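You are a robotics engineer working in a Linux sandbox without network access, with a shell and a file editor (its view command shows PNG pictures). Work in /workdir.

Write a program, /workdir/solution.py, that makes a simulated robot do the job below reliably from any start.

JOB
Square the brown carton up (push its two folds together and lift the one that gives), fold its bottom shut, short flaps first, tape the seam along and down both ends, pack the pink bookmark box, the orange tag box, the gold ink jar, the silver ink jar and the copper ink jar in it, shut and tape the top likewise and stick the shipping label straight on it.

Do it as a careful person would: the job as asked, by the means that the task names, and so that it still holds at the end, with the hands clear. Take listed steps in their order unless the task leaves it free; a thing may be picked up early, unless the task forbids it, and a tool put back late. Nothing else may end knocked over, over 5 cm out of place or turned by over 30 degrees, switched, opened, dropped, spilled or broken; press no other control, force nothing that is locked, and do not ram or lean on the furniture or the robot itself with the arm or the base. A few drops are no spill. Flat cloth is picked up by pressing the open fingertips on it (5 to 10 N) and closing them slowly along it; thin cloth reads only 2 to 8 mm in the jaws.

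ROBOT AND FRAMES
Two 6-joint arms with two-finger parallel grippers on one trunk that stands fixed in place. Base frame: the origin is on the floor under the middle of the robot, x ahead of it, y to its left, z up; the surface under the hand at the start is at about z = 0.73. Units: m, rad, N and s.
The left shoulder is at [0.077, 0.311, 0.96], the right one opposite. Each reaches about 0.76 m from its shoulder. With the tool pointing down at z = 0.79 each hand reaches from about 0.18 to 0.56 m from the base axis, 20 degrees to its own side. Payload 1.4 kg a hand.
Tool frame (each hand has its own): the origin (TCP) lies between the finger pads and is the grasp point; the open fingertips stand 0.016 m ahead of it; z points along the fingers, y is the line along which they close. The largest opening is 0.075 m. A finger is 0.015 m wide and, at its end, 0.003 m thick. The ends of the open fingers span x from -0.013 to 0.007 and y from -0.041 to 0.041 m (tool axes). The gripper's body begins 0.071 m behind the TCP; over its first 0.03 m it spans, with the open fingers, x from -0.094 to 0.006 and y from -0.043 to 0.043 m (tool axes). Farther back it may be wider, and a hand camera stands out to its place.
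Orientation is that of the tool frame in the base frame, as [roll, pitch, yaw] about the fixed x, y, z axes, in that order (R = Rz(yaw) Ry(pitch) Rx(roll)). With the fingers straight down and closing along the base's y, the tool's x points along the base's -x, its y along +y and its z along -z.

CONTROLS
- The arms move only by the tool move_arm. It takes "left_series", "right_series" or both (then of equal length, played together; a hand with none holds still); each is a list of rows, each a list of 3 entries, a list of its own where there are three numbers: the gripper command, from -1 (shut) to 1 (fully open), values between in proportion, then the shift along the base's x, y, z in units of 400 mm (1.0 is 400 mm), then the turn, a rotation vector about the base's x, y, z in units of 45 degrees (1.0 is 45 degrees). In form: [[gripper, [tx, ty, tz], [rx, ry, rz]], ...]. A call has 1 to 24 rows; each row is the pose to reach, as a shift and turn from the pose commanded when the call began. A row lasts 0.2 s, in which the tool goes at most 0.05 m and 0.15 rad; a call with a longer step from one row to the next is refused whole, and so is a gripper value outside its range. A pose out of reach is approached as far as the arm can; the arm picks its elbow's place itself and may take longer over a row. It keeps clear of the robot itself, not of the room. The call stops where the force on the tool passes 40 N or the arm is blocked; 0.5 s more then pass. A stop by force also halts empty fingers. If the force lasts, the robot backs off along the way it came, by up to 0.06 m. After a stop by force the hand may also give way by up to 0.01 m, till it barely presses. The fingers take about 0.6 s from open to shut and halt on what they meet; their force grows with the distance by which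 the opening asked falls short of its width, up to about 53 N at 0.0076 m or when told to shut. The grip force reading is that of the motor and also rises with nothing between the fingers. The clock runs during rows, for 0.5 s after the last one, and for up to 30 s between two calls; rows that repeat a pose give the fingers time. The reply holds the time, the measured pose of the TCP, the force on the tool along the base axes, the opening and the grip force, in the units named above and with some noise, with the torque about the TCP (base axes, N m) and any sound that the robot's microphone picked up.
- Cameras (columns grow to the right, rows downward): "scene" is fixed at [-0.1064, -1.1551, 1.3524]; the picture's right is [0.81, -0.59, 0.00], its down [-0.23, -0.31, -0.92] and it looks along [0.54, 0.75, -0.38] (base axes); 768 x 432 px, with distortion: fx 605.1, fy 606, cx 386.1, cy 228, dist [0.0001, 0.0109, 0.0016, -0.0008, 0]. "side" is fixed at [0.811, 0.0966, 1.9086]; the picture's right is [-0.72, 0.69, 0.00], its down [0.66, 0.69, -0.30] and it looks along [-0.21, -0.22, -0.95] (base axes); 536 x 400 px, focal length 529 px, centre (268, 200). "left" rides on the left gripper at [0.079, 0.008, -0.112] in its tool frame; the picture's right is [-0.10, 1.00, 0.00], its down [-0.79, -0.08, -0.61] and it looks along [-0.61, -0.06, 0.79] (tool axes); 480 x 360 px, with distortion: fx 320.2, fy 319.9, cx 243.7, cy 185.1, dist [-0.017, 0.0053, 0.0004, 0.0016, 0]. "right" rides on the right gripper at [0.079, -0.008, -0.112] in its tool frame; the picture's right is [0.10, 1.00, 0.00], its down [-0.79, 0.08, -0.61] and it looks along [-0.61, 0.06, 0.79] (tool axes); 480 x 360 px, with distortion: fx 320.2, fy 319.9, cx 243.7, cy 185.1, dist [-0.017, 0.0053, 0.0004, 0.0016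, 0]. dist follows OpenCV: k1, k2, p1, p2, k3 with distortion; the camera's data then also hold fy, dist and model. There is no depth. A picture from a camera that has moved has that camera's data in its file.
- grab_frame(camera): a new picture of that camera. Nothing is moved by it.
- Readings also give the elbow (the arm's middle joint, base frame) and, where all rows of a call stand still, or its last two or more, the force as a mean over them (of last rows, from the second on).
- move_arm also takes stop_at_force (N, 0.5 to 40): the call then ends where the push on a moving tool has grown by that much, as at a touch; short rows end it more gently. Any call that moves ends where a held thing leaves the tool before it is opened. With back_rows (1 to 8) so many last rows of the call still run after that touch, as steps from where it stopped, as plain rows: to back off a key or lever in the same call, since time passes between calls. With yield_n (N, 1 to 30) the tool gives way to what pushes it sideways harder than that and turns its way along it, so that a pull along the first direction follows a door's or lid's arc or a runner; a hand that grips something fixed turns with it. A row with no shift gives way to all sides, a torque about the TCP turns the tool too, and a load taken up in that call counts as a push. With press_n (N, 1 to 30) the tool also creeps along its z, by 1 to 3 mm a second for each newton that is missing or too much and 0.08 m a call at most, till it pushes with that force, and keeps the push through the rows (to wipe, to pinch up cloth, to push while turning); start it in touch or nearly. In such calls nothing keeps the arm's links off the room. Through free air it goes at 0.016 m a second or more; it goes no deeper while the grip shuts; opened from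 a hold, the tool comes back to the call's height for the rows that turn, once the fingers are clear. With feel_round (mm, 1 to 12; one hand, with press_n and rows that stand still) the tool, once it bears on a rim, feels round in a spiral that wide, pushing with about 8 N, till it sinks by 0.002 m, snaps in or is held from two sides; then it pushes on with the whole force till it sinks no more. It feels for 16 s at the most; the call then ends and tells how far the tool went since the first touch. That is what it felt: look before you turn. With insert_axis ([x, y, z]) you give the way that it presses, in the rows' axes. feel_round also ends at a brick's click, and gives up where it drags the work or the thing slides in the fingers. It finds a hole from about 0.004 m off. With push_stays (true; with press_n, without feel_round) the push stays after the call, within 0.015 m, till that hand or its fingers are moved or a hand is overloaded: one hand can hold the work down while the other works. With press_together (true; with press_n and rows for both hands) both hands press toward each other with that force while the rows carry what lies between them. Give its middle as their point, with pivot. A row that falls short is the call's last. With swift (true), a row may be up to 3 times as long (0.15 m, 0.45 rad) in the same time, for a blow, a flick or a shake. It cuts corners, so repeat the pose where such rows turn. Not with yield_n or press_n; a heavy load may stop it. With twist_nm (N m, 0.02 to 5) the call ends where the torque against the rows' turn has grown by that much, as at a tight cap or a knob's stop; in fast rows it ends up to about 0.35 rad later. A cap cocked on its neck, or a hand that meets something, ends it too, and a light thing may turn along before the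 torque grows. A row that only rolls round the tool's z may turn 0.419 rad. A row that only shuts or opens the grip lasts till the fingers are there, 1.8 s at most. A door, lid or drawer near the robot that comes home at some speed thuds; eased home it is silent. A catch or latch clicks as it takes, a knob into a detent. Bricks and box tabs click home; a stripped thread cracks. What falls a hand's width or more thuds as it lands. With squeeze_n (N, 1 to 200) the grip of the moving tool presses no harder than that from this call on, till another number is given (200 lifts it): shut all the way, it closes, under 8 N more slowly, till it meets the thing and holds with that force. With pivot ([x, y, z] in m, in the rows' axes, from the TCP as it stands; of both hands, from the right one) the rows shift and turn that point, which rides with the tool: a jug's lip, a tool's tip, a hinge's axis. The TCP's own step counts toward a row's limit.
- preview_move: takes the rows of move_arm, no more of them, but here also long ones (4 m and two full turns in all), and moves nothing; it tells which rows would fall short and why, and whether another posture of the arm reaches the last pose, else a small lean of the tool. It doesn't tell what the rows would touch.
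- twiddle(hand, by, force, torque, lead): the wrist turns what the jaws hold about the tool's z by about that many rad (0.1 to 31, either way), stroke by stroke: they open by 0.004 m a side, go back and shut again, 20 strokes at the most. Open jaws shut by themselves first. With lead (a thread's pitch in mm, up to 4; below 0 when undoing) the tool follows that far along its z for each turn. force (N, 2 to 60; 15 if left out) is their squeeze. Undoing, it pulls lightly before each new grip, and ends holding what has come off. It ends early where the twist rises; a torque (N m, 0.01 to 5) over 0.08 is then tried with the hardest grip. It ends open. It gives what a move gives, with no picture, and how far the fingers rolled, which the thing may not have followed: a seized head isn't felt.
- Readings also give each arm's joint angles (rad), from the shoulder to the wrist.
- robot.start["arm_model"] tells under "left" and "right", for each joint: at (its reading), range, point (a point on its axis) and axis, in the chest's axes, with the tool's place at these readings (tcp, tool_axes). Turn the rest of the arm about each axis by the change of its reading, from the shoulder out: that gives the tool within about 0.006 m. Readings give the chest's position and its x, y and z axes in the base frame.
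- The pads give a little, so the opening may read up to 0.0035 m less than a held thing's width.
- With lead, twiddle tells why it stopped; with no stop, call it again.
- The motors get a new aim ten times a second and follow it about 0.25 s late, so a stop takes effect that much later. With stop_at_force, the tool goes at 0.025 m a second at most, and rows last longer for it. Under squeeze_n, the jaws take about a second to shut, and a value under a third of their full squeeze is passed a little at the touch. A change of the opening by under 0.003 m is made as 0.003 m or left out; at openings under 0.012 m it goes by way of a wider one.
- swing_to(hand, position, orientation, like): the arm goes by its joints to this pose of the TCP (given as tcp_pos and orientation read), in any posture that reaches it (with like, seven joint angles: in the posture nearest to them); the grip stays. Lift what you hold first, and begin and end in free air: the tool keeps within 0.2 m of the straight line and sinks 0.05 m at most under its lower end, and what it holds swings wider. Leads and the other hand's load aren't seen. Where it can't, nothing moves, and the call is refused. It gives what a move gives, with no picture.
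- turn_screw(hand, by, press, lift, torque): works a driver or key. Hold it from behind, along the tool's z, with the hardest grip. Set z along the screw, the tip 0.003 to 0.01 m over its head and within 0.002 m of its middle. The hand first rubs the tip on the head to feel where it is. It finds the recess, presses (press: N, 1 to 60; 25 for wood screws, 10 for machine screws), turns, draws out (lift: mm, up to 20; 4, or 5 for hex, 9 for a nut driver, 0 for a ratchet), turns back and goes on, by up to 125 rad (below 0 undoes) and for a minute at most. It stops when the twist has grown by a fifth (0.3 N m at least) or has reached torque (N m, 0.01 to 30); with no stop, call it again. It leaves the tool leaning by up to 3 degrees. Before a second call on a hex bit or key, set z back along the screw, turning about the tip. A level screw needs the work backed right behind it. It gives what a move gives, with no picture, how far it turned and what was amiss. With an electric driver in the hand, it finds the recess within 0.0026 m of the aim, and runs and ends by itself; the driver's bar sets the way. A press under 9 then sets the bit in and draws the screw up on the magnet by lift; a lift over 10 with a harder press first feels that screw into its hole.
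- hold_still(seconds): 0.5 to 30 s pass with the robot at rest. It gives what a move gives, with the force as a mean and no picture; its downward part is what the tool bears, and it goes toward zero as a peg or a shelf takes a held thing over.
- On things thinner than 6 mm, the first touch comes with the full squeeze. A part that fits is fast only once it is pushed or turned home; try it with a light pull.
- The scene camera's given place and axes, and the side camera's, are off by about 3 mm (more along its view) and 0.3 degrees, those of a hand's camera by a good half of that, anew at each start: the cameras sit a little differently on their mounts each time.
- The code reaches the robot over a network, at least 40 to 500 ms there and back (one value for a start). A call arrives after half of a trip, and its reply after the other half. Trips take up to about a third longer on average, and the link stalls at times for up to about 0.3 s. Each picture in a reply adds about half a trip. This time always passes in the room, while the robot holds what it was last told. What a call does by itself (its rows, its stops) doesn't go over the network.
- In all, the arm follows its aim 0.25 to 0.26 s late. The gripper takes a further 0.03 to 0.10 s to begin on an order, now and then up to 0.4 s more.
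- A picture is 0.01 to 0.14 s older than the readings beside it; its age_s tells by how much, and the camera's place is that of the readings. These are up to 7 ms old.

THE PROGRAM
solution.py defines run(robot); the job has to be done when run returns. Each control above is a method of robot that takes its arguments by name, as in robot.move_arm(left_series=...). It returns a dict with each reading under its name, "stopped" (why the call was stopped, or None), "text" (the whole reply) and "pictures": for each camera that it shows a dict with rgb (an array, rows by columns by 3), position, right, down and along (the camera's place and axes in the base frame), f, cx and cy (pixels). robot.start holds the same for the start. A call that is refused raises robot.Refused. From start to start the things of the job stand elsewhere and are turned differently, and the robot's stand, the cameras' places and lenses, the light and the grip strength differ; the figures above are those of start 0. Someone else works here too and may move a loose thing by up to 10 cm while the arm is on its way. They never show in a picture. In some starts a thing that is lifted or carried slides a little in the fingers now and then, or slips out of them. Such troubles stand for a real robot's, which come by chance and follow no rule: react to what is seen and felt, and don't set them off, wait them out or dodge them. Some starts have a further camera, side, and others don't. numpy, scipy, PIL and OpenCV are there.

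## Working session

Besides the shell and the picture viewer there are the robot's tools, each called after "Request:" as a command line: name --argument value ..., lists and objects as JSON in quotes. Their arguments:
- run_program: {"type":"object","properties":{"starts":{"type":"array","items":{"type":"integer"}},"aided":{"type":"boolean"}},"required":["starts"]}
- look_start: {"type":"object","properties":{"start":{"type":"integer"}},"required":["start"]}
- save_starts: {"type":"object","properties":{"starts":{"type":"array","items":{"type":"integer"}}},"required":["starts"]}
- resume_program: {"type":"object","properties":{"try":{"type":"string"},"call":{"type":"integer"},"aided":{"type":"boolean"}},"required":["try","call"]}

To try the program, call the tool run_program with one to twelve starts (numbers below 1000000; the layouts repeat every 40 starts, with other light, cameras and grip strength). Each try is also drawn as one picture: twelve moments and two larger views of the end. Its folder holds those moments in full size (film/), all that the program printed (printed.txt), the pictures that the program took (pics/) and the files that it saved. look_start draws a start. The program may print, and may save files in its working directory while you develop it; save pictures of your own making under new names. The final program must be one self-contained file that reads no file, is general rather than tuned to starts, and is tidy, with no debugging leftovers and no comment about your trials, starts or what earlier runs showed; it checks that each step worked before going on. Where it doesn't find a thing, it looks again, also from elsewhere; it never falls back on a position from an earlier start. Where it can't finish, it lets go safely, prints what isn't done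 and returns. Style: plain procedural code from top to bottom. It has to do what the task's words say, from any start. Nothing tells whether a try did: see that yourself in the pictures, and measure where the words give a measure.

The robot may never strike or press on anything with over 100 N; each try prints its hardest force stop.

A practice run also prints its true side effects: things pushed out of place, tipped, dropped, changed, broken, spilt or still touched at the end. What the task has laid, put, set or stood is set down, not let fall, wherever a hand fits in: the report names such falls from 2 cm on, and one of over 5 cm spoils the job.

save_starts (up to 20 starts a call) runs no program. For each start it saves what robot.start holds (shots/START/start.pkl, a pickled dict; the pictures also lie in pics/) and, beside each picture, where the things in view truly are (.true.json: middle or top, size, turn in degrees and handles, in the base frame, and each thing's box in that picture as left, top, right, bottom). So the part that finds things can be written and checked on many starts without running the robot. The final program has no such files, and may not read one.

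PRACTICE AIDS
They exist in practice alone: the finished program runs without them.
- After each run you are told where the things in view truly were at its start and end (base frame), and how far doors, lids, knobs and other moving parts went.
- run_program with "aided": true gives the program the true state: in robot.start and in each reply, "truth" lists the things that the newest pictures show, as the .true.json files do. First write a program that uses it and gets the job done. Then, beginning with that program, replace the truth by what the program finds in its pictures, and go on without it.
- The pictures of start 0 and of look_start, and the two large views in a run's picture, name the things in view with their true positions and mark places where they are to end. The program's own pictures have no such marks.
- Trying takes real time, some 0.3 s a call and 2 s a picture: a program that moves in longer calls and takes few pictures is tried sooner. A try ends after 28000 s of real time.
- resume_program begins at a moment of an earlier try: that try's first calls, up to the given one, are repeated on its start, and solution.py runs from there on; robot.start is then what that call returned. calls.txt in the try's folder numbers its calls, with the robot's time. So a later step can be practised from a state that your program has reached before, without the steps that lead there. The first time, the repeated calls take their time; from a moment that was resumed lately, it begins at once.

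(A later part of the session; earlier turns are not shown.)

```bash
cd /workdir && wc -l src/*.py exp/common.py && cat m.sh r.sh sq.sh && cat src/square.py
```

```text
   562 src/base.py
    69 src/carton.py
    74 src/dbg.py
   198 src/flaps.py
   182 src/gun.py
    96 src/label.py
    70 src/main.py
   180 src/pack.py
   223 src/see.py
   179 src/square.py
   141 src/survey.py
   226 src/things.py
   108 src/turn.py
    53 exp/common.py
  2361 total
#!/bin/bash
cd /workdir; ./mk.sh src/base.py src/dbg.py src/carton.py exp/common.py $(for f in see things survey square turn flaps gun pack label main; do [ -f src/$f.py ] && echo src/$f.py; done) exp/$1.py
#!/bin/bash
# r.sh run n first last : builds a program that resumes there with these steps
cd /workdir; cat > exp/res.py <<E


TRIES = ${5:-2}


def run(robot):
    resume(robot, '$1', $2)
    work(STEPS[$3:$4])
E
./m.sh res
#!/bin/bash
cd /workdir; sed "s/@RUN@/$1/; s/@N@/$2/; s/@LEAN@/$3/; s/@LLEAN@/${4:-0}/" exp/sq_t.py > exp/sq.py; ./m.sh sq


# ---------------------------------------------------------------- squaring the carton up

FACE = vec(0.007, 0, 0.016)


def slid(c, x, share=1.0):
    """The carton a share of the way to a place and turn."""
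    return moved(c, rot(EZ, share * wrap(x[2] - bearing(c['axes'][:, 0]))), by=share * vec(*(x[:2] - c['middle'][:2]), 0))


def clasp_way(hand, states, side, height, force):
    """The poses in which a hand's fingertips press on one side of the carton through its states, and their cost.
    The side is given by its place in the carton's own axes."""
    stages, boxes = [], obstacles('carton')
    for s in states:
        at, into, R = (s['middle'] + s['axes'] @ side) * vec(1, 1, 0) + height * EZ, -unit(s['axes'] @ side), tool_axes()
        overhang = (hand_shape(hand, 0)[:4, :3] @ (into @ R).T).max(0) - (TIP_CORNERS @ (into @ R).T).max(0)
        R = R[(overhang < 0.003) & (R[:, 2, 2] < -0.72)]
        p = np.c_[touching(at, R, into)[0][:, :2], touching(at, R, -EZ)[0][:, 2]]
        stages.append(dict(poses=(p, R), opening=0, boxes=boxes[1:], soft=plates(s), force=force * into / 2, off=0.02 * (EZ - into)))
    return plan(hand, stages)


def slide(x, sides, height, force, down):
    """Clasps the carton between the two hands' fingertips, at one of these sides and the opposite one,
    and slides it toward a place and turn as far as the arms allow."""
    c, best = S['carton'], (60, None)
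    for share, extra in ((1, 0), (0.65, 6), (0.35, 14)):
        states = [slid(c, x, t) for t in np.linspace(0, share, 4)]
        for i, side in enumerate(sides):
            side = side * np.sign((c['axes'] @ side)[1])
            (left, cost), (right, cost2) = clasp_way('left', states, side, height, force), clasp_way('right', states, -side, height, force)
            best = min(best, (cost + cost2 + extra + 3 * i, dict(left=left, right=right), states, unit(side)), key=lambda b: b[0])
        if best[0] < extra + 7:
            break
    must(best[1], 'the hands cannot clasp the carton')
    _, ways, states, side = best
    log('slide', 'cost %.1f' % best[0], c['middle'], round(bearing(c['axes'][:, 0])), '->', states[-1]['middle'], round(bearing(states[-1]['axes'][:, 0])), x, side)

    def at(i, gap, rise, inward=0, downward=0):
        out = states[i]['axes'] @ side
        return {h: [shifted(ways[h][i], sign * gap * out + rise * EZ) + (-sign * inward * out - downward * EZ,)] for h, sign in (('left', 1), ('right', -1))}

    for hand, way in at(0, 0.02, 0.03).items():
        S['grip'][hand] = -1
        travel(hand, way[0][:2])
    must(see_carton() < 0.015, 'the carton was moved')
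    S['maybe'] = states[1:]
    move(**at(0, 0.014, 0.008), step=0.015)
    settle(*HANDS, tries=1)
    move(**at(0, 0.012, -0.002, 0, down), step=0.004, rest=0)
    move(**at(0, 0, -0.002, 0, down), step=0.004, rest=0)
    for i in range(len(states)):
        move(**at(i, 0, -0.002, force, down), step=0.012, turn=0.08, rest=3 if i == 3 else 0)
    move(**at(-1, 0.006, 0.001), rest=0)
    move(**at(-1, 0.02, 0.03), step=0.012)
    note_carton(states[-1])


def stop_pose(foot, u, lean, tilt, height):
    """The left fingers as a stop at the carton's left fold."""
    return touching(foot + height * EZ, rot(cross(u, EZ), -lean) @ rot(u, -tilt) @ frame(-EZ, cross(EZ, u)), -EZ)


def lifter_pose(foot, u, opened, lean, tilt, twist=0):
    """The flat of the right fingers leaning over the fold that gives."""
    a = np.radians(opened)
    fold = foot - LONG * u + WIDE * (np.sin(a) * EZ - np.cos(a) * u) - min(opened / 15, 1) * (0.002 * EZ + 0.003 * u)
    return tip_at(fold + 0.001 * EZ, rot(cross(u, EZ), -lean) @ frame(-EZ, rot(EZ, twist) @ u) @ rot(EX, tilt), FACE)


def diagonal_push(u, opened, force, down):
    a = np.radians(opened)
    slope = min(np.tan(0.6 * a), WIDE * np.sin(a) / (LONG + WIDE * np.cos(a))) if opened < 90 else 0.7
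    return -force * u - down * EZ, force * (u - slope * EZ)


def reopened(c, opened):
    """The lying carton opened to another angle, the wall on the table staying where it is."""
    s = dict(c, opened=float(opened))
    return moved(s, by=folds(c)[0] - folds(s)[0])


def fold_foot(c):
    return folds(c)[1] * vec(1, 1, 0) + TABLE * EZ + 0.001 * c['axes'][:, 0]


def squaring_ways(c):
    """How hard it is for the soft arms to push the carton's folds together where it lies, and the best leans of the two hands for it."""
    foot, u, boxes = fold_foot(c), c['axes'][:, 0], obstacles('carton')[1:]

    def strained(hand, at, force):
        return (max(lead(hand, at, force * (c['opened'] < 30)) - 0.11, 0) / 0.01) ** 2

    stop, cost = easiest('left', [((lean - 20) / 40 + abs(tilt - 5) / 40 + strained('left', stop_pose(foot, u, lean, tilt, 0), -26 * u - 8 * EZ),
                                   [(*stop_pose(foot, u, lean, tilt, h), lean, tilt) for h in (0, 0.04)]) for lean in (20, 30, 40, 50) for tilt in (5, 15, 25, 35)], boxes, 0)
    lifter, cost2 = easiest('right', [(abs(tilt) / 40 + twist / 20 + strained('right', lifter_pose(foot, u, 10, 14, tilt, twist), 26 * u),
                                       [(*lifter_pose(foot, u, a, 14, tilt, twist), tilt, twist) for a in (0, 75)]) for tilt in range(-30, 31, 10) for twist in (0, 15, 30)], boxes, 0)
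    return cost + cost2, stop[0][2:], lifter[0][2:]


def squaring_place():
    """The place and turn at which the flat carton is squared most easily, with its cost."""
    c, side = S['carton'], corners(S['things']['tray'])[:, 1].min()
    outline = np.array([[a, 0, b] for a in np.linspace(-1, 1, 9) for b in np.linspace(-1, 1, 5)]) * vec((LONG + WIDE) / 2, 0, TALL / 2 + FLAP)
    places = []
    for x in [vec(ahead, side - aside, yaw) for ahead in max(S['edge'] + 0.065, 0.36) + np.arange(0, 0.05, 0.02) for aside in (0.21, 0.24, 0.27) for yaw in range(60, 86, 5)]:
        s = slid(c, x)
        clear = gaps(s['middle'] + outline @ s['axes'].T, obstacles('carton')[1:]).min()
        if clear > 0.008:
            places.append((squaring_ways(s)[0] + (max(0.025 - clear, 0) / 0.01) ** 2, x))
    return min(places, key=lambda place: place[0]) if places else (np.inf, None)


def square_up():
    """The left fingers stop one fold; the right ones push the other toward it, lift it and lead it well past square, so that it stays."""
    view_carton()
    if S['carton']['opened'] > 76:
        return
    if S['carton']['opened'] < 8:
        least, x = squaring_place()
        for _ in range(4):
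            log('squaring here %.1f there %.1f' % (squaring_ways(S['carton'])[0], least), x)
            if squaring_ways(S['carton'])[0] < max(least + 1.5, 4):
                break
            slide(x, [(LONG + WIDE) / 2 * EX, (TALL / 2 + FLAP) * EZ], TABLE, 5.5, 2)
            see_carton(free='right')
    c = S['carton']
    u, u2 = c['axes'][:, 0], heading(120)
    foot, foot2 = fold_foot(c), bench()[0] + vec(0, -0.04, TABLE) + LONG / 2 * u2
    first = c['opened'] if c['opened'] > 8 else 0
    S['point']['right'] = FACE
    cost, (lean, tilt), (spin, twist) = squaring_ways(c)
    late, cost3 = easiest('right', [(abs(t) / 80, [(*lifter_pose(foot2, u2, a, l, t), t) for a, l in ((75, 5), (100, 14), (135, 25))]) for t in range(-50, 51, 10)], obstacles('carton')[1:], 0)
    log('square', lean, tilt, spin, twist, late[0][2], 'cost %.1f %.1f' % (cost, cost3))

    def at(gap, height, rise):
        return dict(left=[stop_pose(foot + gap * u, u, lean, tilt, height)], right=[shifted(lifter_pose(foot, u, first, 14, spin, twist), rise * EZ - gap * u)])

    def bent(t, opened, force, off=0):
        way = heading(bearing(u) + t * wrap(bearing(u2) - bearing(u)))
        left, right = diagonal_push(way, opened, force, 0)
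        late_lean = np.interp(opened, [80, 100, 135], [14 - 9 * t, 14, 25])
        return dict(left=[stop_pose(foot + (foot2 - foot) * t, way, max(lean, np.interp(opened, [75, 90], [0, 62])), tilt + (5 - tilt) * t, np.interp(opened, [75, 90], [0.004, 0.02])) + (left,)],
                    right=[shifted(lifter_pose(foot + (foot2 - foot) * t, way, opened, late_lean, spin + (late[0][2] - spin) * t, twist * (1 - t)), off * EZ) + (right,)])

    for hand, way in at(0.02, 0.04, 0.04).items():
        S['grip'][hand] = -1
        travel(hand, way[0])
    must(see_carton() < 0.008, 'the carton was moved')
    move(**at(0.014, 0.008, 0.009), step=0.015)
    settle(*HANDS, tries=2)
    move(**at(0.014, -0.004, 0), step=0.003)
    push(left=-3 * EZ)
    move(**at(0, -0.002, 0), step=0.003)
    push(left=-8 * u - 3 * EZ, right=6 * u)
    if not first:
        go('right', *at(0, 0, 0.023)['right'], step=0.005)
        push(left=-26 * u - 8 * EZ, right=26 * u)
    S['maybe'] = [reopened(c, a) for a in (15, 30, 45, 60)]
    for opened, force in ((15, 26), (20, 22), (25, 18), (30, 15), (40, 10), (50, 7), (60, 5), (75, 4)):
        left, right = diagonal_push(u, opened, force, 2 + force / 5)
        if opened > first:
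            must(move(left=[stop_pose(foot, u, lean, tilt, -0.002) + (left,)], right=[lifter_pose(foot, u, opened, 14, spin, twist) + (right,)], step=0.01, rest=0), 'the carton does not give')
    note_carton(reopened(c, 75))
    must(see_carton() < 0.04, 'the fold did not lift')
    for t, opened in ((0.1, 75), (0.4, 75), (0.7, 75), (1, 75), (1, 90), (1, 105), (1, 120), (1, 135)):
        move(**bent(t, opened, 4), step=0.01, rest=0)
    stay(*HANDS, rows=10)
    for opened, off in ((120, 0), (105, 0.002), (95, 0.008), (90, 0.018)):
        move(**bent(1, opened, 0, off), step=0.01, rest=0)
    move(left=[shifted(goal('left'), 0.04 * u2 + 0.03 * EZ)], right=[shifted(goal('right'), 0.01 * EZ - 0.04 * u2)])
    S['point']['right'] = TIP
    note_carton(moved(reopened(c, 86), rot(EZ, bearing(u2) - bearing(u)), foot, foot2 - foot))
    S['maybe'] = [reopened(S['carton'], a) for a in (30, 45, 60)]
    view_carton()
    must(S['carton']['opened'] > 76, 'the carton does not stay square')
```

```bash
cd /workdir && cat src/base.py
```

```text
import numpy as np
import cv2
from scipy.ndimage import map_coordinates
from scipy.optimize import least_squares
from scipy.spatial.transform import Rotation

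S = {}
HANDS = ('left', 'right')
OTHER = {'left': 'right', 'right': 'left'}
EX, EY, EZ = np.eye(3)
TABLE = 0.73
LOW = np.array([-2.58, -1.535, 0.035, -1.535, -1.535, -2.059])
HIGH = np.array([2.58, 2.059, 3.05, 1.535, 1.535, 2.059])
DRAG = np.radians([0.42, 1.0, 1.0, 1.0, 1.1, 0.85])
STIFF = np.array([80.0, 80.0, 80.0, 10.0, 10.0, 10.0])
TIP = np.array([0.001, 0.0, 0.016])
TIP_CORNERS = np.array([[x, y, 0.016] for x in (-0.004, 0.007) for y in (-0.002, 0.002)])


class Trouble(Exception):
    pass


# ---------------------------------------------------------------- geometry

def vec(*a):
    return np.array(a, float)


def unit(v):
    v = np.asarray(v, float)
    return v / np.linalg.norm(v)


def heading(deg):
    return vec(np.cos(np.radians(deg)), np.sin(np.radians(deg)), 0)


def bearing(v):
    return np.degrees(np.arctan2(v[1], v[0]))


def wrap(deg, period=360):
    return (deg + period / 2) % period - period / 2


def from_rotvec(v):
    a = np.sqrt(v[0] * v[0] + v[1] * v[1] + v[2] * v[2])
    if a < 1e-12:
        return np.eye(3)
    K = np.array([[0, -v[2], v[1]], [v[2], 0, -v[0]], [-v[1], v[0], 0]]) / a
    return np.eye(3) + np.sin(a) * K + (1 - np.cos(a)) * K @ K


def rot(axis, deg):
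    return from_rotvec(unit(axis) * np.radians(deg))


def turns(axis, a):
    """Rotations about base axis number axis, for an array of angles."""
    M, i, j = np.zeros(np.shape(a) + (3, 3)), (axis + 1) % 3, (axis + 2) % 3
    M[..., axis, axis] = 1
    M[..., i, i] = M[..., j, j] = np.cos(a)
    M[..., j, i], M[..., i, j] = np.sin(a), -np.sin(a)
    return M


def rotvec(R):
    return Rotation.from_matrix(R).as_rotvec()


def cross(a, b):
    return vec(a[1] * b[2] - a[2] * b[1], a[2] * b[0] - a[0] * b[2], a[0] * b[1] - a[1] * b[0])


def frame(z, x):
    z = unit(z)
    x = unit(np.asarray(x, float) - z * np.dot(x, z))
    return np.stack([x, cross(z, x), z], 1)


def between(a, b, t):
    return a[0] + (b[0] - a[0]) * t, from_rotvec(rotvec(b[1] @ a[1].T) * t) @ a[1]


def shifted(a, by):
    return a[0] + by, a[1]


def within(outer, inner):
    return outer[0] + outer[1] @ inner[0], outer[1] @ inner[1]


def tip_at(p, R, tip=TIP):
    return np.asarray(p, float) - R @ tip, R


def touching(p, R, into):
    """The tool pose whose shut fingertips just meet a surface at p, pressing along into."""
    ahead = ((TIP_CORNERS - TIP) @ (into @ R)[..., None]).max(-2)
    return p - ahead * into - R @ TIP, R


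# ---------------------------------------------------------------- the arms' model

def shoulder(hand):
    return vec(0.06, 0.3 if hand == 'left' else -0.3, 0.96)


def links(hand, q):
    """Elbow, wrist and tool pose of the nominal arm at these joint angles."""
    turn, upper, lower = turns(2, q[..., 0]), q[..., 1, None], q[..., 1, None] + q[..., 2, None] - 0.2402
    ahead = turn[..., 0]
    elbow = shoulder(hand) + (0.02 + 0.264 * np.sin(upper)) * ahead + 0.264 * np.cos(upper) * EZ
    wrist = elbow + 0.2522 * (np.sin(lower) * ahead + np.cos(lower) * EZ)
    link = turn @ turns(1, q[..., 1] + q[..., 2] + q[..., 3] - np.pi / 2)
    R = (link @ turns(2, q[..., 4]) @ turns(0, q[..., 5]))[..., ::-1] * vec(-1, 1, 1)
    return elbow, wrist, wrist + 0.074 * link[..., 0] + 0.1663 * R[..., 2] + 0.044 * R[..., 0], R


def forward(hand, q):
    return links(hand, q)[2:]


def inverse(hand, p, R):
    """The joint angles of the nominal arm for a tool pose; the elbow comes out beyond straight where it is too far."""
    x, z = R[..., 0], R[..., 2]
    w = p - 0.1663 * z - 0.044 * x - shoulder(hand)
    q1 = np.arctan2(w[..., 1], w[..., 0])
    turn = turns(2, q1)
    q5 = np.arcsin(np.clip((z * turn[..., 1]).sum(-1), -1, 1))
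    pitch = (np.arctan2(-z[..., 2], (z * turn[..., 0]).sum(-1)) + 2) % (2 * np.pi) - 2
    link = turn @ turns(1, pitch) @ turns(2, q5)
    q6 = np.arctan2((x * link[..., 1]).sum(-1), -(x * link[..., 2]).sum(-1))
    r, h = np.hypot(w[..., 0], w[..., 1]) - 0.02 - 0.074 * np.cos(pitch), w[..., 2] + 0.074 * np.sin(pitch)
    c = (r * r + h * h - 0.264 ** 2 - 0.2522 ** 2) / (2 * 0.264 * 0.2522)
    bend = np.where(c < 1, np.arccos(np.clip(c, -1, 1)), 1 - c)
    q2 = np.arctan2(r, h) - np.arctan2(0.2522 * np.sin(bend), 0.264 + 0.2522 * np.cos(bend))
    q3 = bend + 0.2402
    return np.stack([q1, q2, q3, pitch - (q2 + q3 - np.pi / 2), q5, q6], -1)


def true_pose(hand, q, fault=None):
    """Where the tool really is at these joint readings, given the arm's joint offsets and the shift and tilt of its base."""
    fault = S['fault'][hand] if fault is None else fault
    p, R = forward(hand, q + fault[:6])
    B = from_rotvec(vec(fault[9], fault[10], 0))
    return shoulder(hand) + (p - shoulder(hand)) @ B.T + fault[6:9], B @ R


def joints(hand, p, R):
    """The joint readings that bring the tool to a true pose."""
    fault = S['fault'][hand]
    B = from_rotvec(vec(-fault[9], -fault[10], 0))
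    return inverse(hand, shoulder(hand) + (p - fault[6:9] - shoulder(hand)) @ B.T, B @ R) - fault[:6]


def strain(hand, q, force, point):
    """How far the soft joints must be led for a point of the tool to push with this force."""
    p, R = forward(hand, q + np.vstack([np.zeros(6), np.eye(6) * 1e-4]))
    tips = p + R @ point
    return (tips[1:] - tips[0]) @ force / 1e-4 / STIFF


def lead(hand, at, force, point=TIP):
    """How far the tool's aim must lie beyond a pose for a point of it to push with this force."""
    q = joints(hand, *at)
    return np.linalg.norm(forward(hand, q + strain(hand, q, force, point))[0] - forward(hand, q)[0])


def slack(q):
    """How far the joints stay from their ends (rad); below 0 they are out of range."""
    return np.minimum(np.minimum(q - LOW, HIGH - q).min(-1), q[..., 2] - 0.45)


def room(hand, p, R):
    return slack(joints(hand, p, R))


def read_pose(hand, reply=None):
    r = reply or S['last']
    return vec(*r[hand + '_tcp_pos']), Rotation.from_euler('xyz', r[hand + '_orientation']).as_matrix()


def read_joints(hand):
    return inverse(hand, *read_pose(hand))


def pose(hand):
    return true_pose(hand, read_joints(hand))


def goal(hand):
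    return true_pose(hand, S['want'][hand])


def tip(hand):
    p, R = pose(hand)
    return p + R @ S['point'][hand]


def lag(hand):
    p, R = goal(hand)
    return np.linalg.norm(tip(hand) - p - R @ S['point'][hand])


def width(hand):
    return S['last'][hand + '_gripper_width']


# ---------------------------------------------------------------- moving

def begin(robot):
    S.update(robot=robot, last=robot.start, things={}, at={}, maybe=[], taken={}, packed=[], heard='', cast={}, nudge={}, fixed=[name for name in robot.start['pictures'] if name not in HANDS])
    for key in ('aim', 'want'):
        S[key] = {h: read_joints(h) for h in HANDS}
    for key, n in (('fault', 11), ('way', 6), ('trim', 6), ('push', 3), ('load', 4), ('held', (0, 4))):
        S[key] = {h: np.zeros(n) for h in HANDS}
    S['grip'] = {h: 1.0 for h in HANDS}
    S['point'] = {h: TIP for h in HANDS}


def steps(a, b, step, turn):
    return max(1, int(np.ceil(max(np.linalg.norm(b[0] - a[0]) / step, np.linalg.norm(rotvec(b[1] @ a[1].T)) / turn))))


def play(plan, **options):
    """Runs equally long lists of (joint angles, push) for one hand or both, leading each joint by its friction and load."""
    aims = {}
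    for h, path in plan.items():
        if min(slack(q) for q, _ in path) < 0.02:
            raise Trouble('a pose is out of the %s arm\'s reach' % h)
    for h, path in plan.items():
        aims[h] = [forward(h, S['aim'][h])]
        for q, push in path:
            S['way'][h] = np.clip(S['way'][h] + (q - S['want'][h]) / 0.005, -1, 1)
            S['trim'][h] = S['trim'][h] * np.exp(-np.abs(q - S['want'][h]).max() / 0.6)
            more = DRAG * S['way'][h] + S['trim'][h]
            more += strain(h, q, push, S['point'][h]) + strain(h, q, S['load'][h][3] * EZ, S['load'][h][:3])
            aims[h].append(forward(h, np.clip(q + more, np.maximum(LOW + 0.01, vec(-9, -9, 0.3, -9, -9, -9)), HIGH - 0.01)))
            S['want'][h], S['push'][h] = q, push
    rows = []
    for i in range(len(path)):
        n = max(steps(a[i], a[i + 1], 0.049, 0.147) for a in aims.values())
        rows += [{h: between(a[i], a[i + 1], (k + 1) / n) for h, a in aims.items()} for k in range(n)]
    for i in range(0, len(rows), 24):
        series = {}
        for h in plan:
            p0, R0 = forward(h, S['aim'][h])
            series[h + '_series'] = [[float(S['grip'][h]), ((row[h][0] - p0) / 0.4).tolist(), (rotvec(row[h][1] @ R0.T) / (np.pi / 4)).tolist()]
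                                     for row in rows[i:i + 24]]
            S['aim'][h] = inverse(h, *rows[i:i + 24][-1][h])
        reply = S['last'] = S['robot'].move_arm(**series, **options)
        trace(reply, plan)
        S['heard'] += str(reply.get('heard'))
        if reply['stopped'] or 'out of reach' in reply['text']:
            for h in plan:
                S['aim'][h], S['want'][h] = read_joints(h), read_joints(h)
                for key in ('way', 'trim', 'push'):
                    S[key][h] = S[key][h] * 0
            return False
    return True


def move(step=0.03, turn=0.12, rest=1, options=None, **ways):
    """Moves one hand or both along straight lines through lists of (place, axes) or (place, axes, push); two lists go together."""
    count, plan = max(len(w) for w in ways.values()), {h: [] for h in ways}
    for h, way in ways.items():
        way = [goal(h) + (S['push'][h],)] + list(way) + [way[-1]] * (count - len(way))
        for i in range(count):
            way[i + 1] = (tuple(way[i + 1]) + way[i][2:])[:3]
        ways[h] = way
    for i in range(count):
        n = max(max(steps(w[i], w[i + 1], step, turn), int(np.ceil(np.linalg.norm(w[i + 1][2] - w[i][2]) / 2))) for w in ways.values())
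        for h, w in ways.items():
            plan[h] += [(joints(h, *between(w[i], w[i + 1], t)), w[i][2] + (w[i + 1][2] - w[i][2]) * t) for t in np.arange(1, n + 1) / n]
    return play({h: path + path[-1:] * rest for h, path in plan.items()}, **(options or {}))


def go(hand, *poses, **kw):
    return move(**{hand: poses}, **kw)


def must(done, what):
    if not done:
        raise Trouble(what)


def push(**forces):
    return move(**{h: [goal(h) + (f,)] for h, f in forces.items()})


def stay(*hands, rows=2, **options):
    return play({h: [(S['want'][h], S['push'][h])] * rows for h in hands}, **options)


def settle(*hands, tol=0.0015, tries=3):
    """Leads the joints of hands in free air on till they stand where they are wanted."""
    for _ in range(tries):
        off = [h for h in hands if lag(h) > tol]
        if not off:
            return
        for h in off:
            miss = S['want'][h] - read_joints(h)
            miss[np.abs(miss) < 0.002] = 0
            way = S['way'][h]
            S['trim'][h] = np.clip(S['trim'][h] + 0.8 * miss * np.abs(way), -0.12, 0.12)
            S['way'][h] = np.where(miss == 0, way, np.sign(miss) * np.where(way * miss > 0, 1, 0.7))
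        stay(*off)


def open_to(hand, opening):
    """Sets the opening that the fingers take with the next move."""
    S['grip'][hand] = np.clip(opening / 0.0375 - 1, -1, 1)


def grip(hand, opening, rows=3, **options):
    open_to(hand, opening)
    stay(hand, rows=rows, **options)
    return width(hand)


# ---------------------------------------------------------------- planning

def box(middle, axes, half):
    return np.asarray(middle, float), axes, np.asarray(half, float)


def obstacles(*but):
    """The table, the robot's trunk and the known things as boxes, without those named."""
    fixed = [box([0.7, 0, TABLE - 0.2], np.eye(3), [0.55, 2, 0.2]), box([-0.12, 0, 0.59], np.eye(3), [0.3, 0.42, 0.3]),
             box([-0.19, 0, 0.9], np.eye(3), [0.3, 0.35, 0.1])]
    return fixed + [b for name, boxes in S['things'].items() if name not in but for b in boxes]


def hand_shape(hand, opening=None):
    """Balls that cover a hand and what it holds: tool x, y, z, radius and the gap that each should keep."""
    half = ((S['grip'][hand] + 1) * 0.0375 if opening is None else opening) / 2
    balls = []
    for d in np.arange(0.012, 0.088, 0.005):
        thick = 0.002 + 0.176 * d + 0.18 * max(0, d - 0.025)
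        balls += [[x, y, 0.016 - d, 0, 0.13 * d] for x in (0.007, -0.004 - 0.9 * d) for y in (-half - thick, half + thick)]
    balls += [[0.002 - 0.45 * d, side * (half + 0.36 * d - 0.012), 0.016 - d, 0.01, 0.008] for d in (0.05, 0.072) for side in (-1, 1)]
    balls += [[x, y, -0.086, 0.016, 0.012] for x in (-0.08, -0.056, -0.032, -0.008) for y in (-0.03, 0, 0.03)]
    balls += [[0.079, 0, -0.115, 0.02, 0.012], [0.05, 0, -0.125, 0.01, 0.012], [0.02, 0, -0.13, 0.012, 0.012]]
    balls += [[-0.044, 0, z, 0.036, 0.015] for z in (-0.125, -0.166, -0.2)]
    return np.vstack([balls, np.c_[S['held'][hand], np.full(len(S['held'][hand]), 0.012)]])


def arm_balls(hand, q, shape):
    """The middles of the balls of a hand and its arm at joint readings q, with their radii and gaps."""
    p, R = true_pose(hand, q)
    q = q + S['fault'][hand][:6]
    elbow, wrist = links(hand, q)[:2]
    link = turns(2, q[..., 0]) @ turns(1, q[..., 1] + q[..., 2] + q[..., 3] - np.pi / 2)
    motor = [wrist + link @ vec(x, 0, z) for x, z in ((0.074, 0.052), (0.074, 0.084), (0.035, 0.03))]
    arm = np.stack(motor + [wrist + (elbow - wrist) * t for t in (0, 0.25, 0.5, 0.75, 1)] + [elbow + (shoulder(hand) - elbow) * t for t in (0.2, 0.4)], -2)
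    middles = np.concatenate([p[..., None, :] + shape[:, :3] @ R.swapaxes(-1, -2), arm], -2)
    return middles, np.r_[shape[:, 3], [0.033] * 3, [0.045] * 4, [0.06, 0.06, 0.05]], np.r_[shape[:, 4], [0.02] * 10]


def gaps(middles, boxes):
    """The distance of points from the nearest box; below 0 inside."""
    flat, best = middles.reshape(-1, 3).astype(np.float32), np.inf
    for middle, axes, half in boxes:
        d = np.abs(flat @ axes.astype(np.float32) - (middle @ axes).astype(np.float32)) - half.astype(np.float32)
        outside = np.maximum(d, 0)
        best = np.minimum(best, np.sqrt(np.einsum('ij,ij->i', outside, outside)) + np.minimum(np.maximum(np.maximum(d[:, 0], d[:, 1]), d[:, 2]), 0))
    return best.reshape(middles.shape[:-1])


def apart(middles, hand, q):
    """The distance of points from an arm that stands at q."""
    others, radii, _ = arm_balls(hand, q, hand_shape(hand))
    keep = np.r_[np.arange(0, 64, 7), np.arange(64, len(radii))]
    d = np.sqrt(np.maximum((middles ** 2).sum(-1)[..., None] - 2 * middles @ others[keep].T + (others[keep] ** 2).sum(-1), 0))
    return (d - np.maximum(radii[keep], 0.012)).min(-1)


def crowding(hand, q, other):
    """The least distance from the axis of one hand to that of the other arm; the robot stops where it falls to about 0.12."""
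    lines = []
    for h, angles in ((hand, q), (OTHER[hand], other)):
        elbow, wrist, p, R = links(h, angles)
        lines.append([np.stack([p, p + R @ vec(-0.044, 0, -0.086), p + R @ vec(-0.044, 0, -0.166)], -2)[..., None, :],
                      np.stack([elbow + (end - elbow) * t for end in (wrist, shoulder(h)) for t in np.arange(0, 0.9, 0.2)], -2)[..., None, :, :]])
    return np.minimum(*[np.linalg.norm(a[0] - b[1], axis=-1).min((-2, -1)) for a, b in (lines, lines[::-1])])


def give(hand, p, R, force):
    """About how far the soft wrist gives when the tool pushes with a force."""
    lever = p - links(hand, joints(hand, p, R))[1]
    return np.linalg.norm(np.cross(lever, force), axis=-1) * np.linalg.norm(lever, axis=-1) / STIFF[3]


def tool_axes():
    """Orientations of the tool all over the lower half of the sphere."""
    if 'axes' not in S:
        S['axes'] = np.array([rot(heading(az + 90), -tilt) @ frame(-EZ, heading(spin))
                              for tilt in range(0, 91, 10) for az in np.linspace(0, 360, int(24 * np.sin(np.radians(tilt))) + 1, endpoint=False)
                              for spin in range(0, 360, 20)])
    return S['axes']


def pose_costs(hand, p, R, boxes, other=None, opening=None, soft=()):
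    """What speaks against each of many tool poses: joints near their ends, boxes and the other arm too near.
    The fingers' ends may touch the soft boxes."""
    q = joints(hand, p, R)
    free = slack(q)
    cost, ok = np.full(len(q), np.inf), free > 0.08
    if ok.any():
        middles, radii, gap = arm_balls(hand, q[ok], hand_shape(hand, opening))
        d = gaps(middles, boxes)
        if len(soft):
            d[:, 12:] = np.minimum(d[:, 12:], gaps(middles[:, 12:], soft) + 0.003)
        wrist = np.linalg.norm((middles[:, -7] - shoulder(hand))[:, :2], axis=1)
        cost[ok] = (np.maximum(0.45 - free[ok], 0) / 0.25) ** 2 + (np.maximum(0.16 - wrist, 0) / 0.03) ** 2
        cost[ok] += (np.maximum(0.16 - np.linalg.norm(middles[:, 64:86] - shoulder(hand), axis=-1).min(-1), 0) / 0.02) ** 2
        if other is not None:
            d = np.minimum(d, apart(middles, OTHER[hand], other) - 0.01)
            cost[ok] += (np.maximum(0.16 - crowding(hand, q[ok], other), 0) / 0.01) ** 2
        clear = ((d - radii) / gap).min(-1)
        cost[ok] += (np.maximum(1.3 - clear, 0) / 0.6) ** 2 + (np.maximum(0.5 - clear, 0) / 0.12) ** 2
    return cost


def touches(at, into, **more):
    """A stage at which the shut fingertips meet a surface."""
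    return dict(poses=touching(at, tool_axes(), into), opening=0, **more)


def pinches(at, normal, opening, **more):
    """A stage at which the fingers close along a normal."""
    first = frame(cross(normal, vec(0.3, 0.2, 1)), normal)[:, [1, 0, 2]] * vec(-1, 1, 1)
    R = np.array([rot(normal, a) @ first * flip for a in range(0, 360, 5) for flip in (vec(1, 1, 1), vec(-1, -1, 1))])
    return dict(poses=(np.tile(at, (len(R), 1)), R), opening=opening, **more)


def plan(hand, stages):
    """Picks a tool pose for each stage, so that the hand keeps clear and turns little.
    A stage holds poses, opening and boxes, and perhaps soft (boxes), other (the other arm's joints),
    off (a shift that the tool must be able to make), turn (which it should follow from the stage before) and force (with which it is to push)."""
    layers = []
    for stage in stages:
        p, R = stage['poses']
        cost = (give(hand, p, R, stage.get('force', np.zeros(3))) / 0.02) ** 2
        for at in [p] + ([p + stage['off']] if 'off' in stage else []):
            cost = cost + pose_costs(hand, at, R, stage['boxes'], stage.get('other'), stage['opening'], stage.get('soft', ()))
        keep = np.argsort(cost)[:500]
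        keep = keep[cost[keep] < 60]
        if not len(keep):
            return None, np.inf
        total, came = cost[keep], None
        if layers:
            before, sofar, _ = layers[-1]
            turned = stage.get('turn', np.eye(3)) @ before[1]
            swing = np.arccos(np.clip((R[keep].reshape(-1, 9) @ turned.reshape(-1, 9).T - 1) / 2, -1, 1))
            options = sofar + (swing / 0.5) ** 2 + 0.6 * swing + 100 * (swing > 0.9)
            came, total = options.argmin(1), total + options.min(1)
        layers.append(((p[keep], R[keep]), total, came))
    k, poses = layers[-1][1].argmin(), []
    cost = layers[-1][1][k]
    for (p, R), _, came in layers[::-1]:
        poses.insert(0, (p[k], R[k]))
        k = k if came is None else came[k]
    return poses, cost


def easiest(hand, ways, boxes, opening=None):
    """Of (extra cost, list of poses), the list that the arm can follow most easily, with its cost."""
    p, R = [np.array([at[i] for _, way in ways for at in way]) for i in (0, 1)]
    costs = pose_costs(hand, p, R, boxes, None, opening).reshape(len(ways), -1).max(1) + [extra for extra, _ in ways]
    return ways[costs.argmin()][1], costs.min()


def joint_line(corners, step):
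    path = [corners[0][None]]
    for a, b in zip(corners, corners[1:]):
        n = int(np.abs(b - a).max() / step) + 1
        path.append(a + (b - a) * np.arange(1, n + 1)[:, None] / n)
    return np.vstack(path)


def travel(hand, target, roughly=False):
    """Takes a hand by its joints to a pose, on a way that keeps clear of the things and of the other arm.
    Where the robot will not go the whole way, it tries another; roughly, it is content with as far as it got."""
    for k in range(3):
        if play({hand: [(q, np.zeros(3)) for q in free_way(hand, joints(hand, *target), k)]}) or roughly:
            return
        must(not S['last']['stopped'], 'the %s arm was stopped on its way' % hand)
    raise Trouble('the %s arm does not get where it should' % hand)


def free_way(hand, q1, seed):
    """Joint angles that lead to q1 clear of everything; with seed 0, the straight way is among those tried."""
    boxes, shape = obstacles(), hand_shape(hand)
    shape = np.vstack([shape, np.r_[TIP, 0.008, 0]])

    def clearance(q):
        (middles, radii, _), other = arm_balls(hand, q, shape), S['want'][OTHER[hand]]
        return np.minimum((np.minimum(gaps(middles, boxes), apart(middles, OTHER[hand], other) - 0.01) - radii).min(-1), crowding(hand, q, other) - 0.125)

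    q0 = S['want'][hand]
    ends = np.maximum(clearance(np.array([q0, q1])), 0.004)
    ways, chance = [[q0, q1]][seed:], np.random.default_rng(seed)
    for k in range(80 * seed, 300):
        lift = [vec(0, -chance.uniform(0, 0.25 + k / 300), 0, 0, 0, 0) + chance.normal(0, 0.04 + k / 900, 6) for _ in range(2)]
        t = chance.uniform(0, 0.4, 2) * (k % 2)
        ways.append([q0, q0 + (q1 - q0) * t[0] + lift[0], q1 + (q0 - q1) * t[1] + lift[1], q1])
    best = -np.inf, None
    for way in sorted(ways, key=lambda w: np.abs(np.diff(w, axis=0)).max(1).sum()):
        q = joint_line(way, 0.04)[1:]
        if slack(q).min() < min(0.08, slack(q0), slack(q1)):
            continue
        need = np.minimum(0.03, np.minimum(ends[0] - 0.003 + 0.06 * np.abs(q - q0).max(1), ends[1] - 0.003 + 0.06 * np.abs(q - q1).max(1)))
        best = max(best, ((clearance(q) - need).min(), way), key=lambda b: b[0])
        if best[0] >= 0:
            break
    log('travel', hand, round(best[0], 3), ends.round(3))
    if best[0] < -0.02:
        raise Trouble('the %s arm finds no free way' % hand)
    return list(joint_line(best[1], 0.1)[1:]) + [q1]


def let_off(hand):
    """Notes that a hand holds nothing."""
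    S['held'][hand], S['load'][hand] = np.zeros((0, 4)), np.zeros(4)
    S['taken'].pop(hand, None)


def withdraw(hand, by):
    """Shifts the fingertips, leaning the tool as far as the arm needs to get there."""
    p, R = goal(hand)
    axis = cross(p - shoulder(hand), EZ)
    poses = [tip_at(p + R @ TIP + by, rot(axis, lean) @ R) for lean in (0, 6, -6, 12, -12, 18, 26, 34)]
    go(hand, max(poses, key=lambda pose: min(room(hand, *pose), 0.15)) + (np.zeros(3),))


def park(hand):
    way = heading(10 if hand == 'left' else -25)
    travel(hand, tip_at(shoulder(hand) + 0.33 * way + 0.03 * EZ, frame(0.5 * way - EZ, -way)))


def camera_mount(hand):
    """The hand camera's place and its axes (right, down, along) in the tool frame."""
    s = 1 if hand == 'left' else -1
    right, along = vec(-0.10 * s, 1, 0), unit(vec(-0.61, -0.06 * s, 0.79))
    right = unit(right - along * (right @ along))
    return vec(0.079, 0.008 * s, -0.112), np.stack([right, cross(along, right), along], 1)


def aim_camera(hand, target, toward, distance):
    """Brings a hand's camera to look at a target, as nearly along toward as the arm allows."""
    at, axes = camera_mount(hand)
    sight = unit(axes @ vec(0, -0.22, 1))
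    R = np.concatenate([tool_axes()] * 3)
    far = distance * np.repeat([1, 0.85, 1.2], len(tool_axes()))
    p = target - far[:, None] * (R @ sight) - R @ at
    cost = pose_costs(hand, p, R, obstacles(), S['want'][OTHER[hand]], 0.075) + 12 * (1 - R @ sight @ unit(toward)) + np.abs(far / distance - 1) * 2
    i = cost.argmin()
    log('aim', hand, cost[i].round(1), (R[i] @ sight).round(2), far[i])
    travel(hand, (p[i], R[i]), roughly=True)
```

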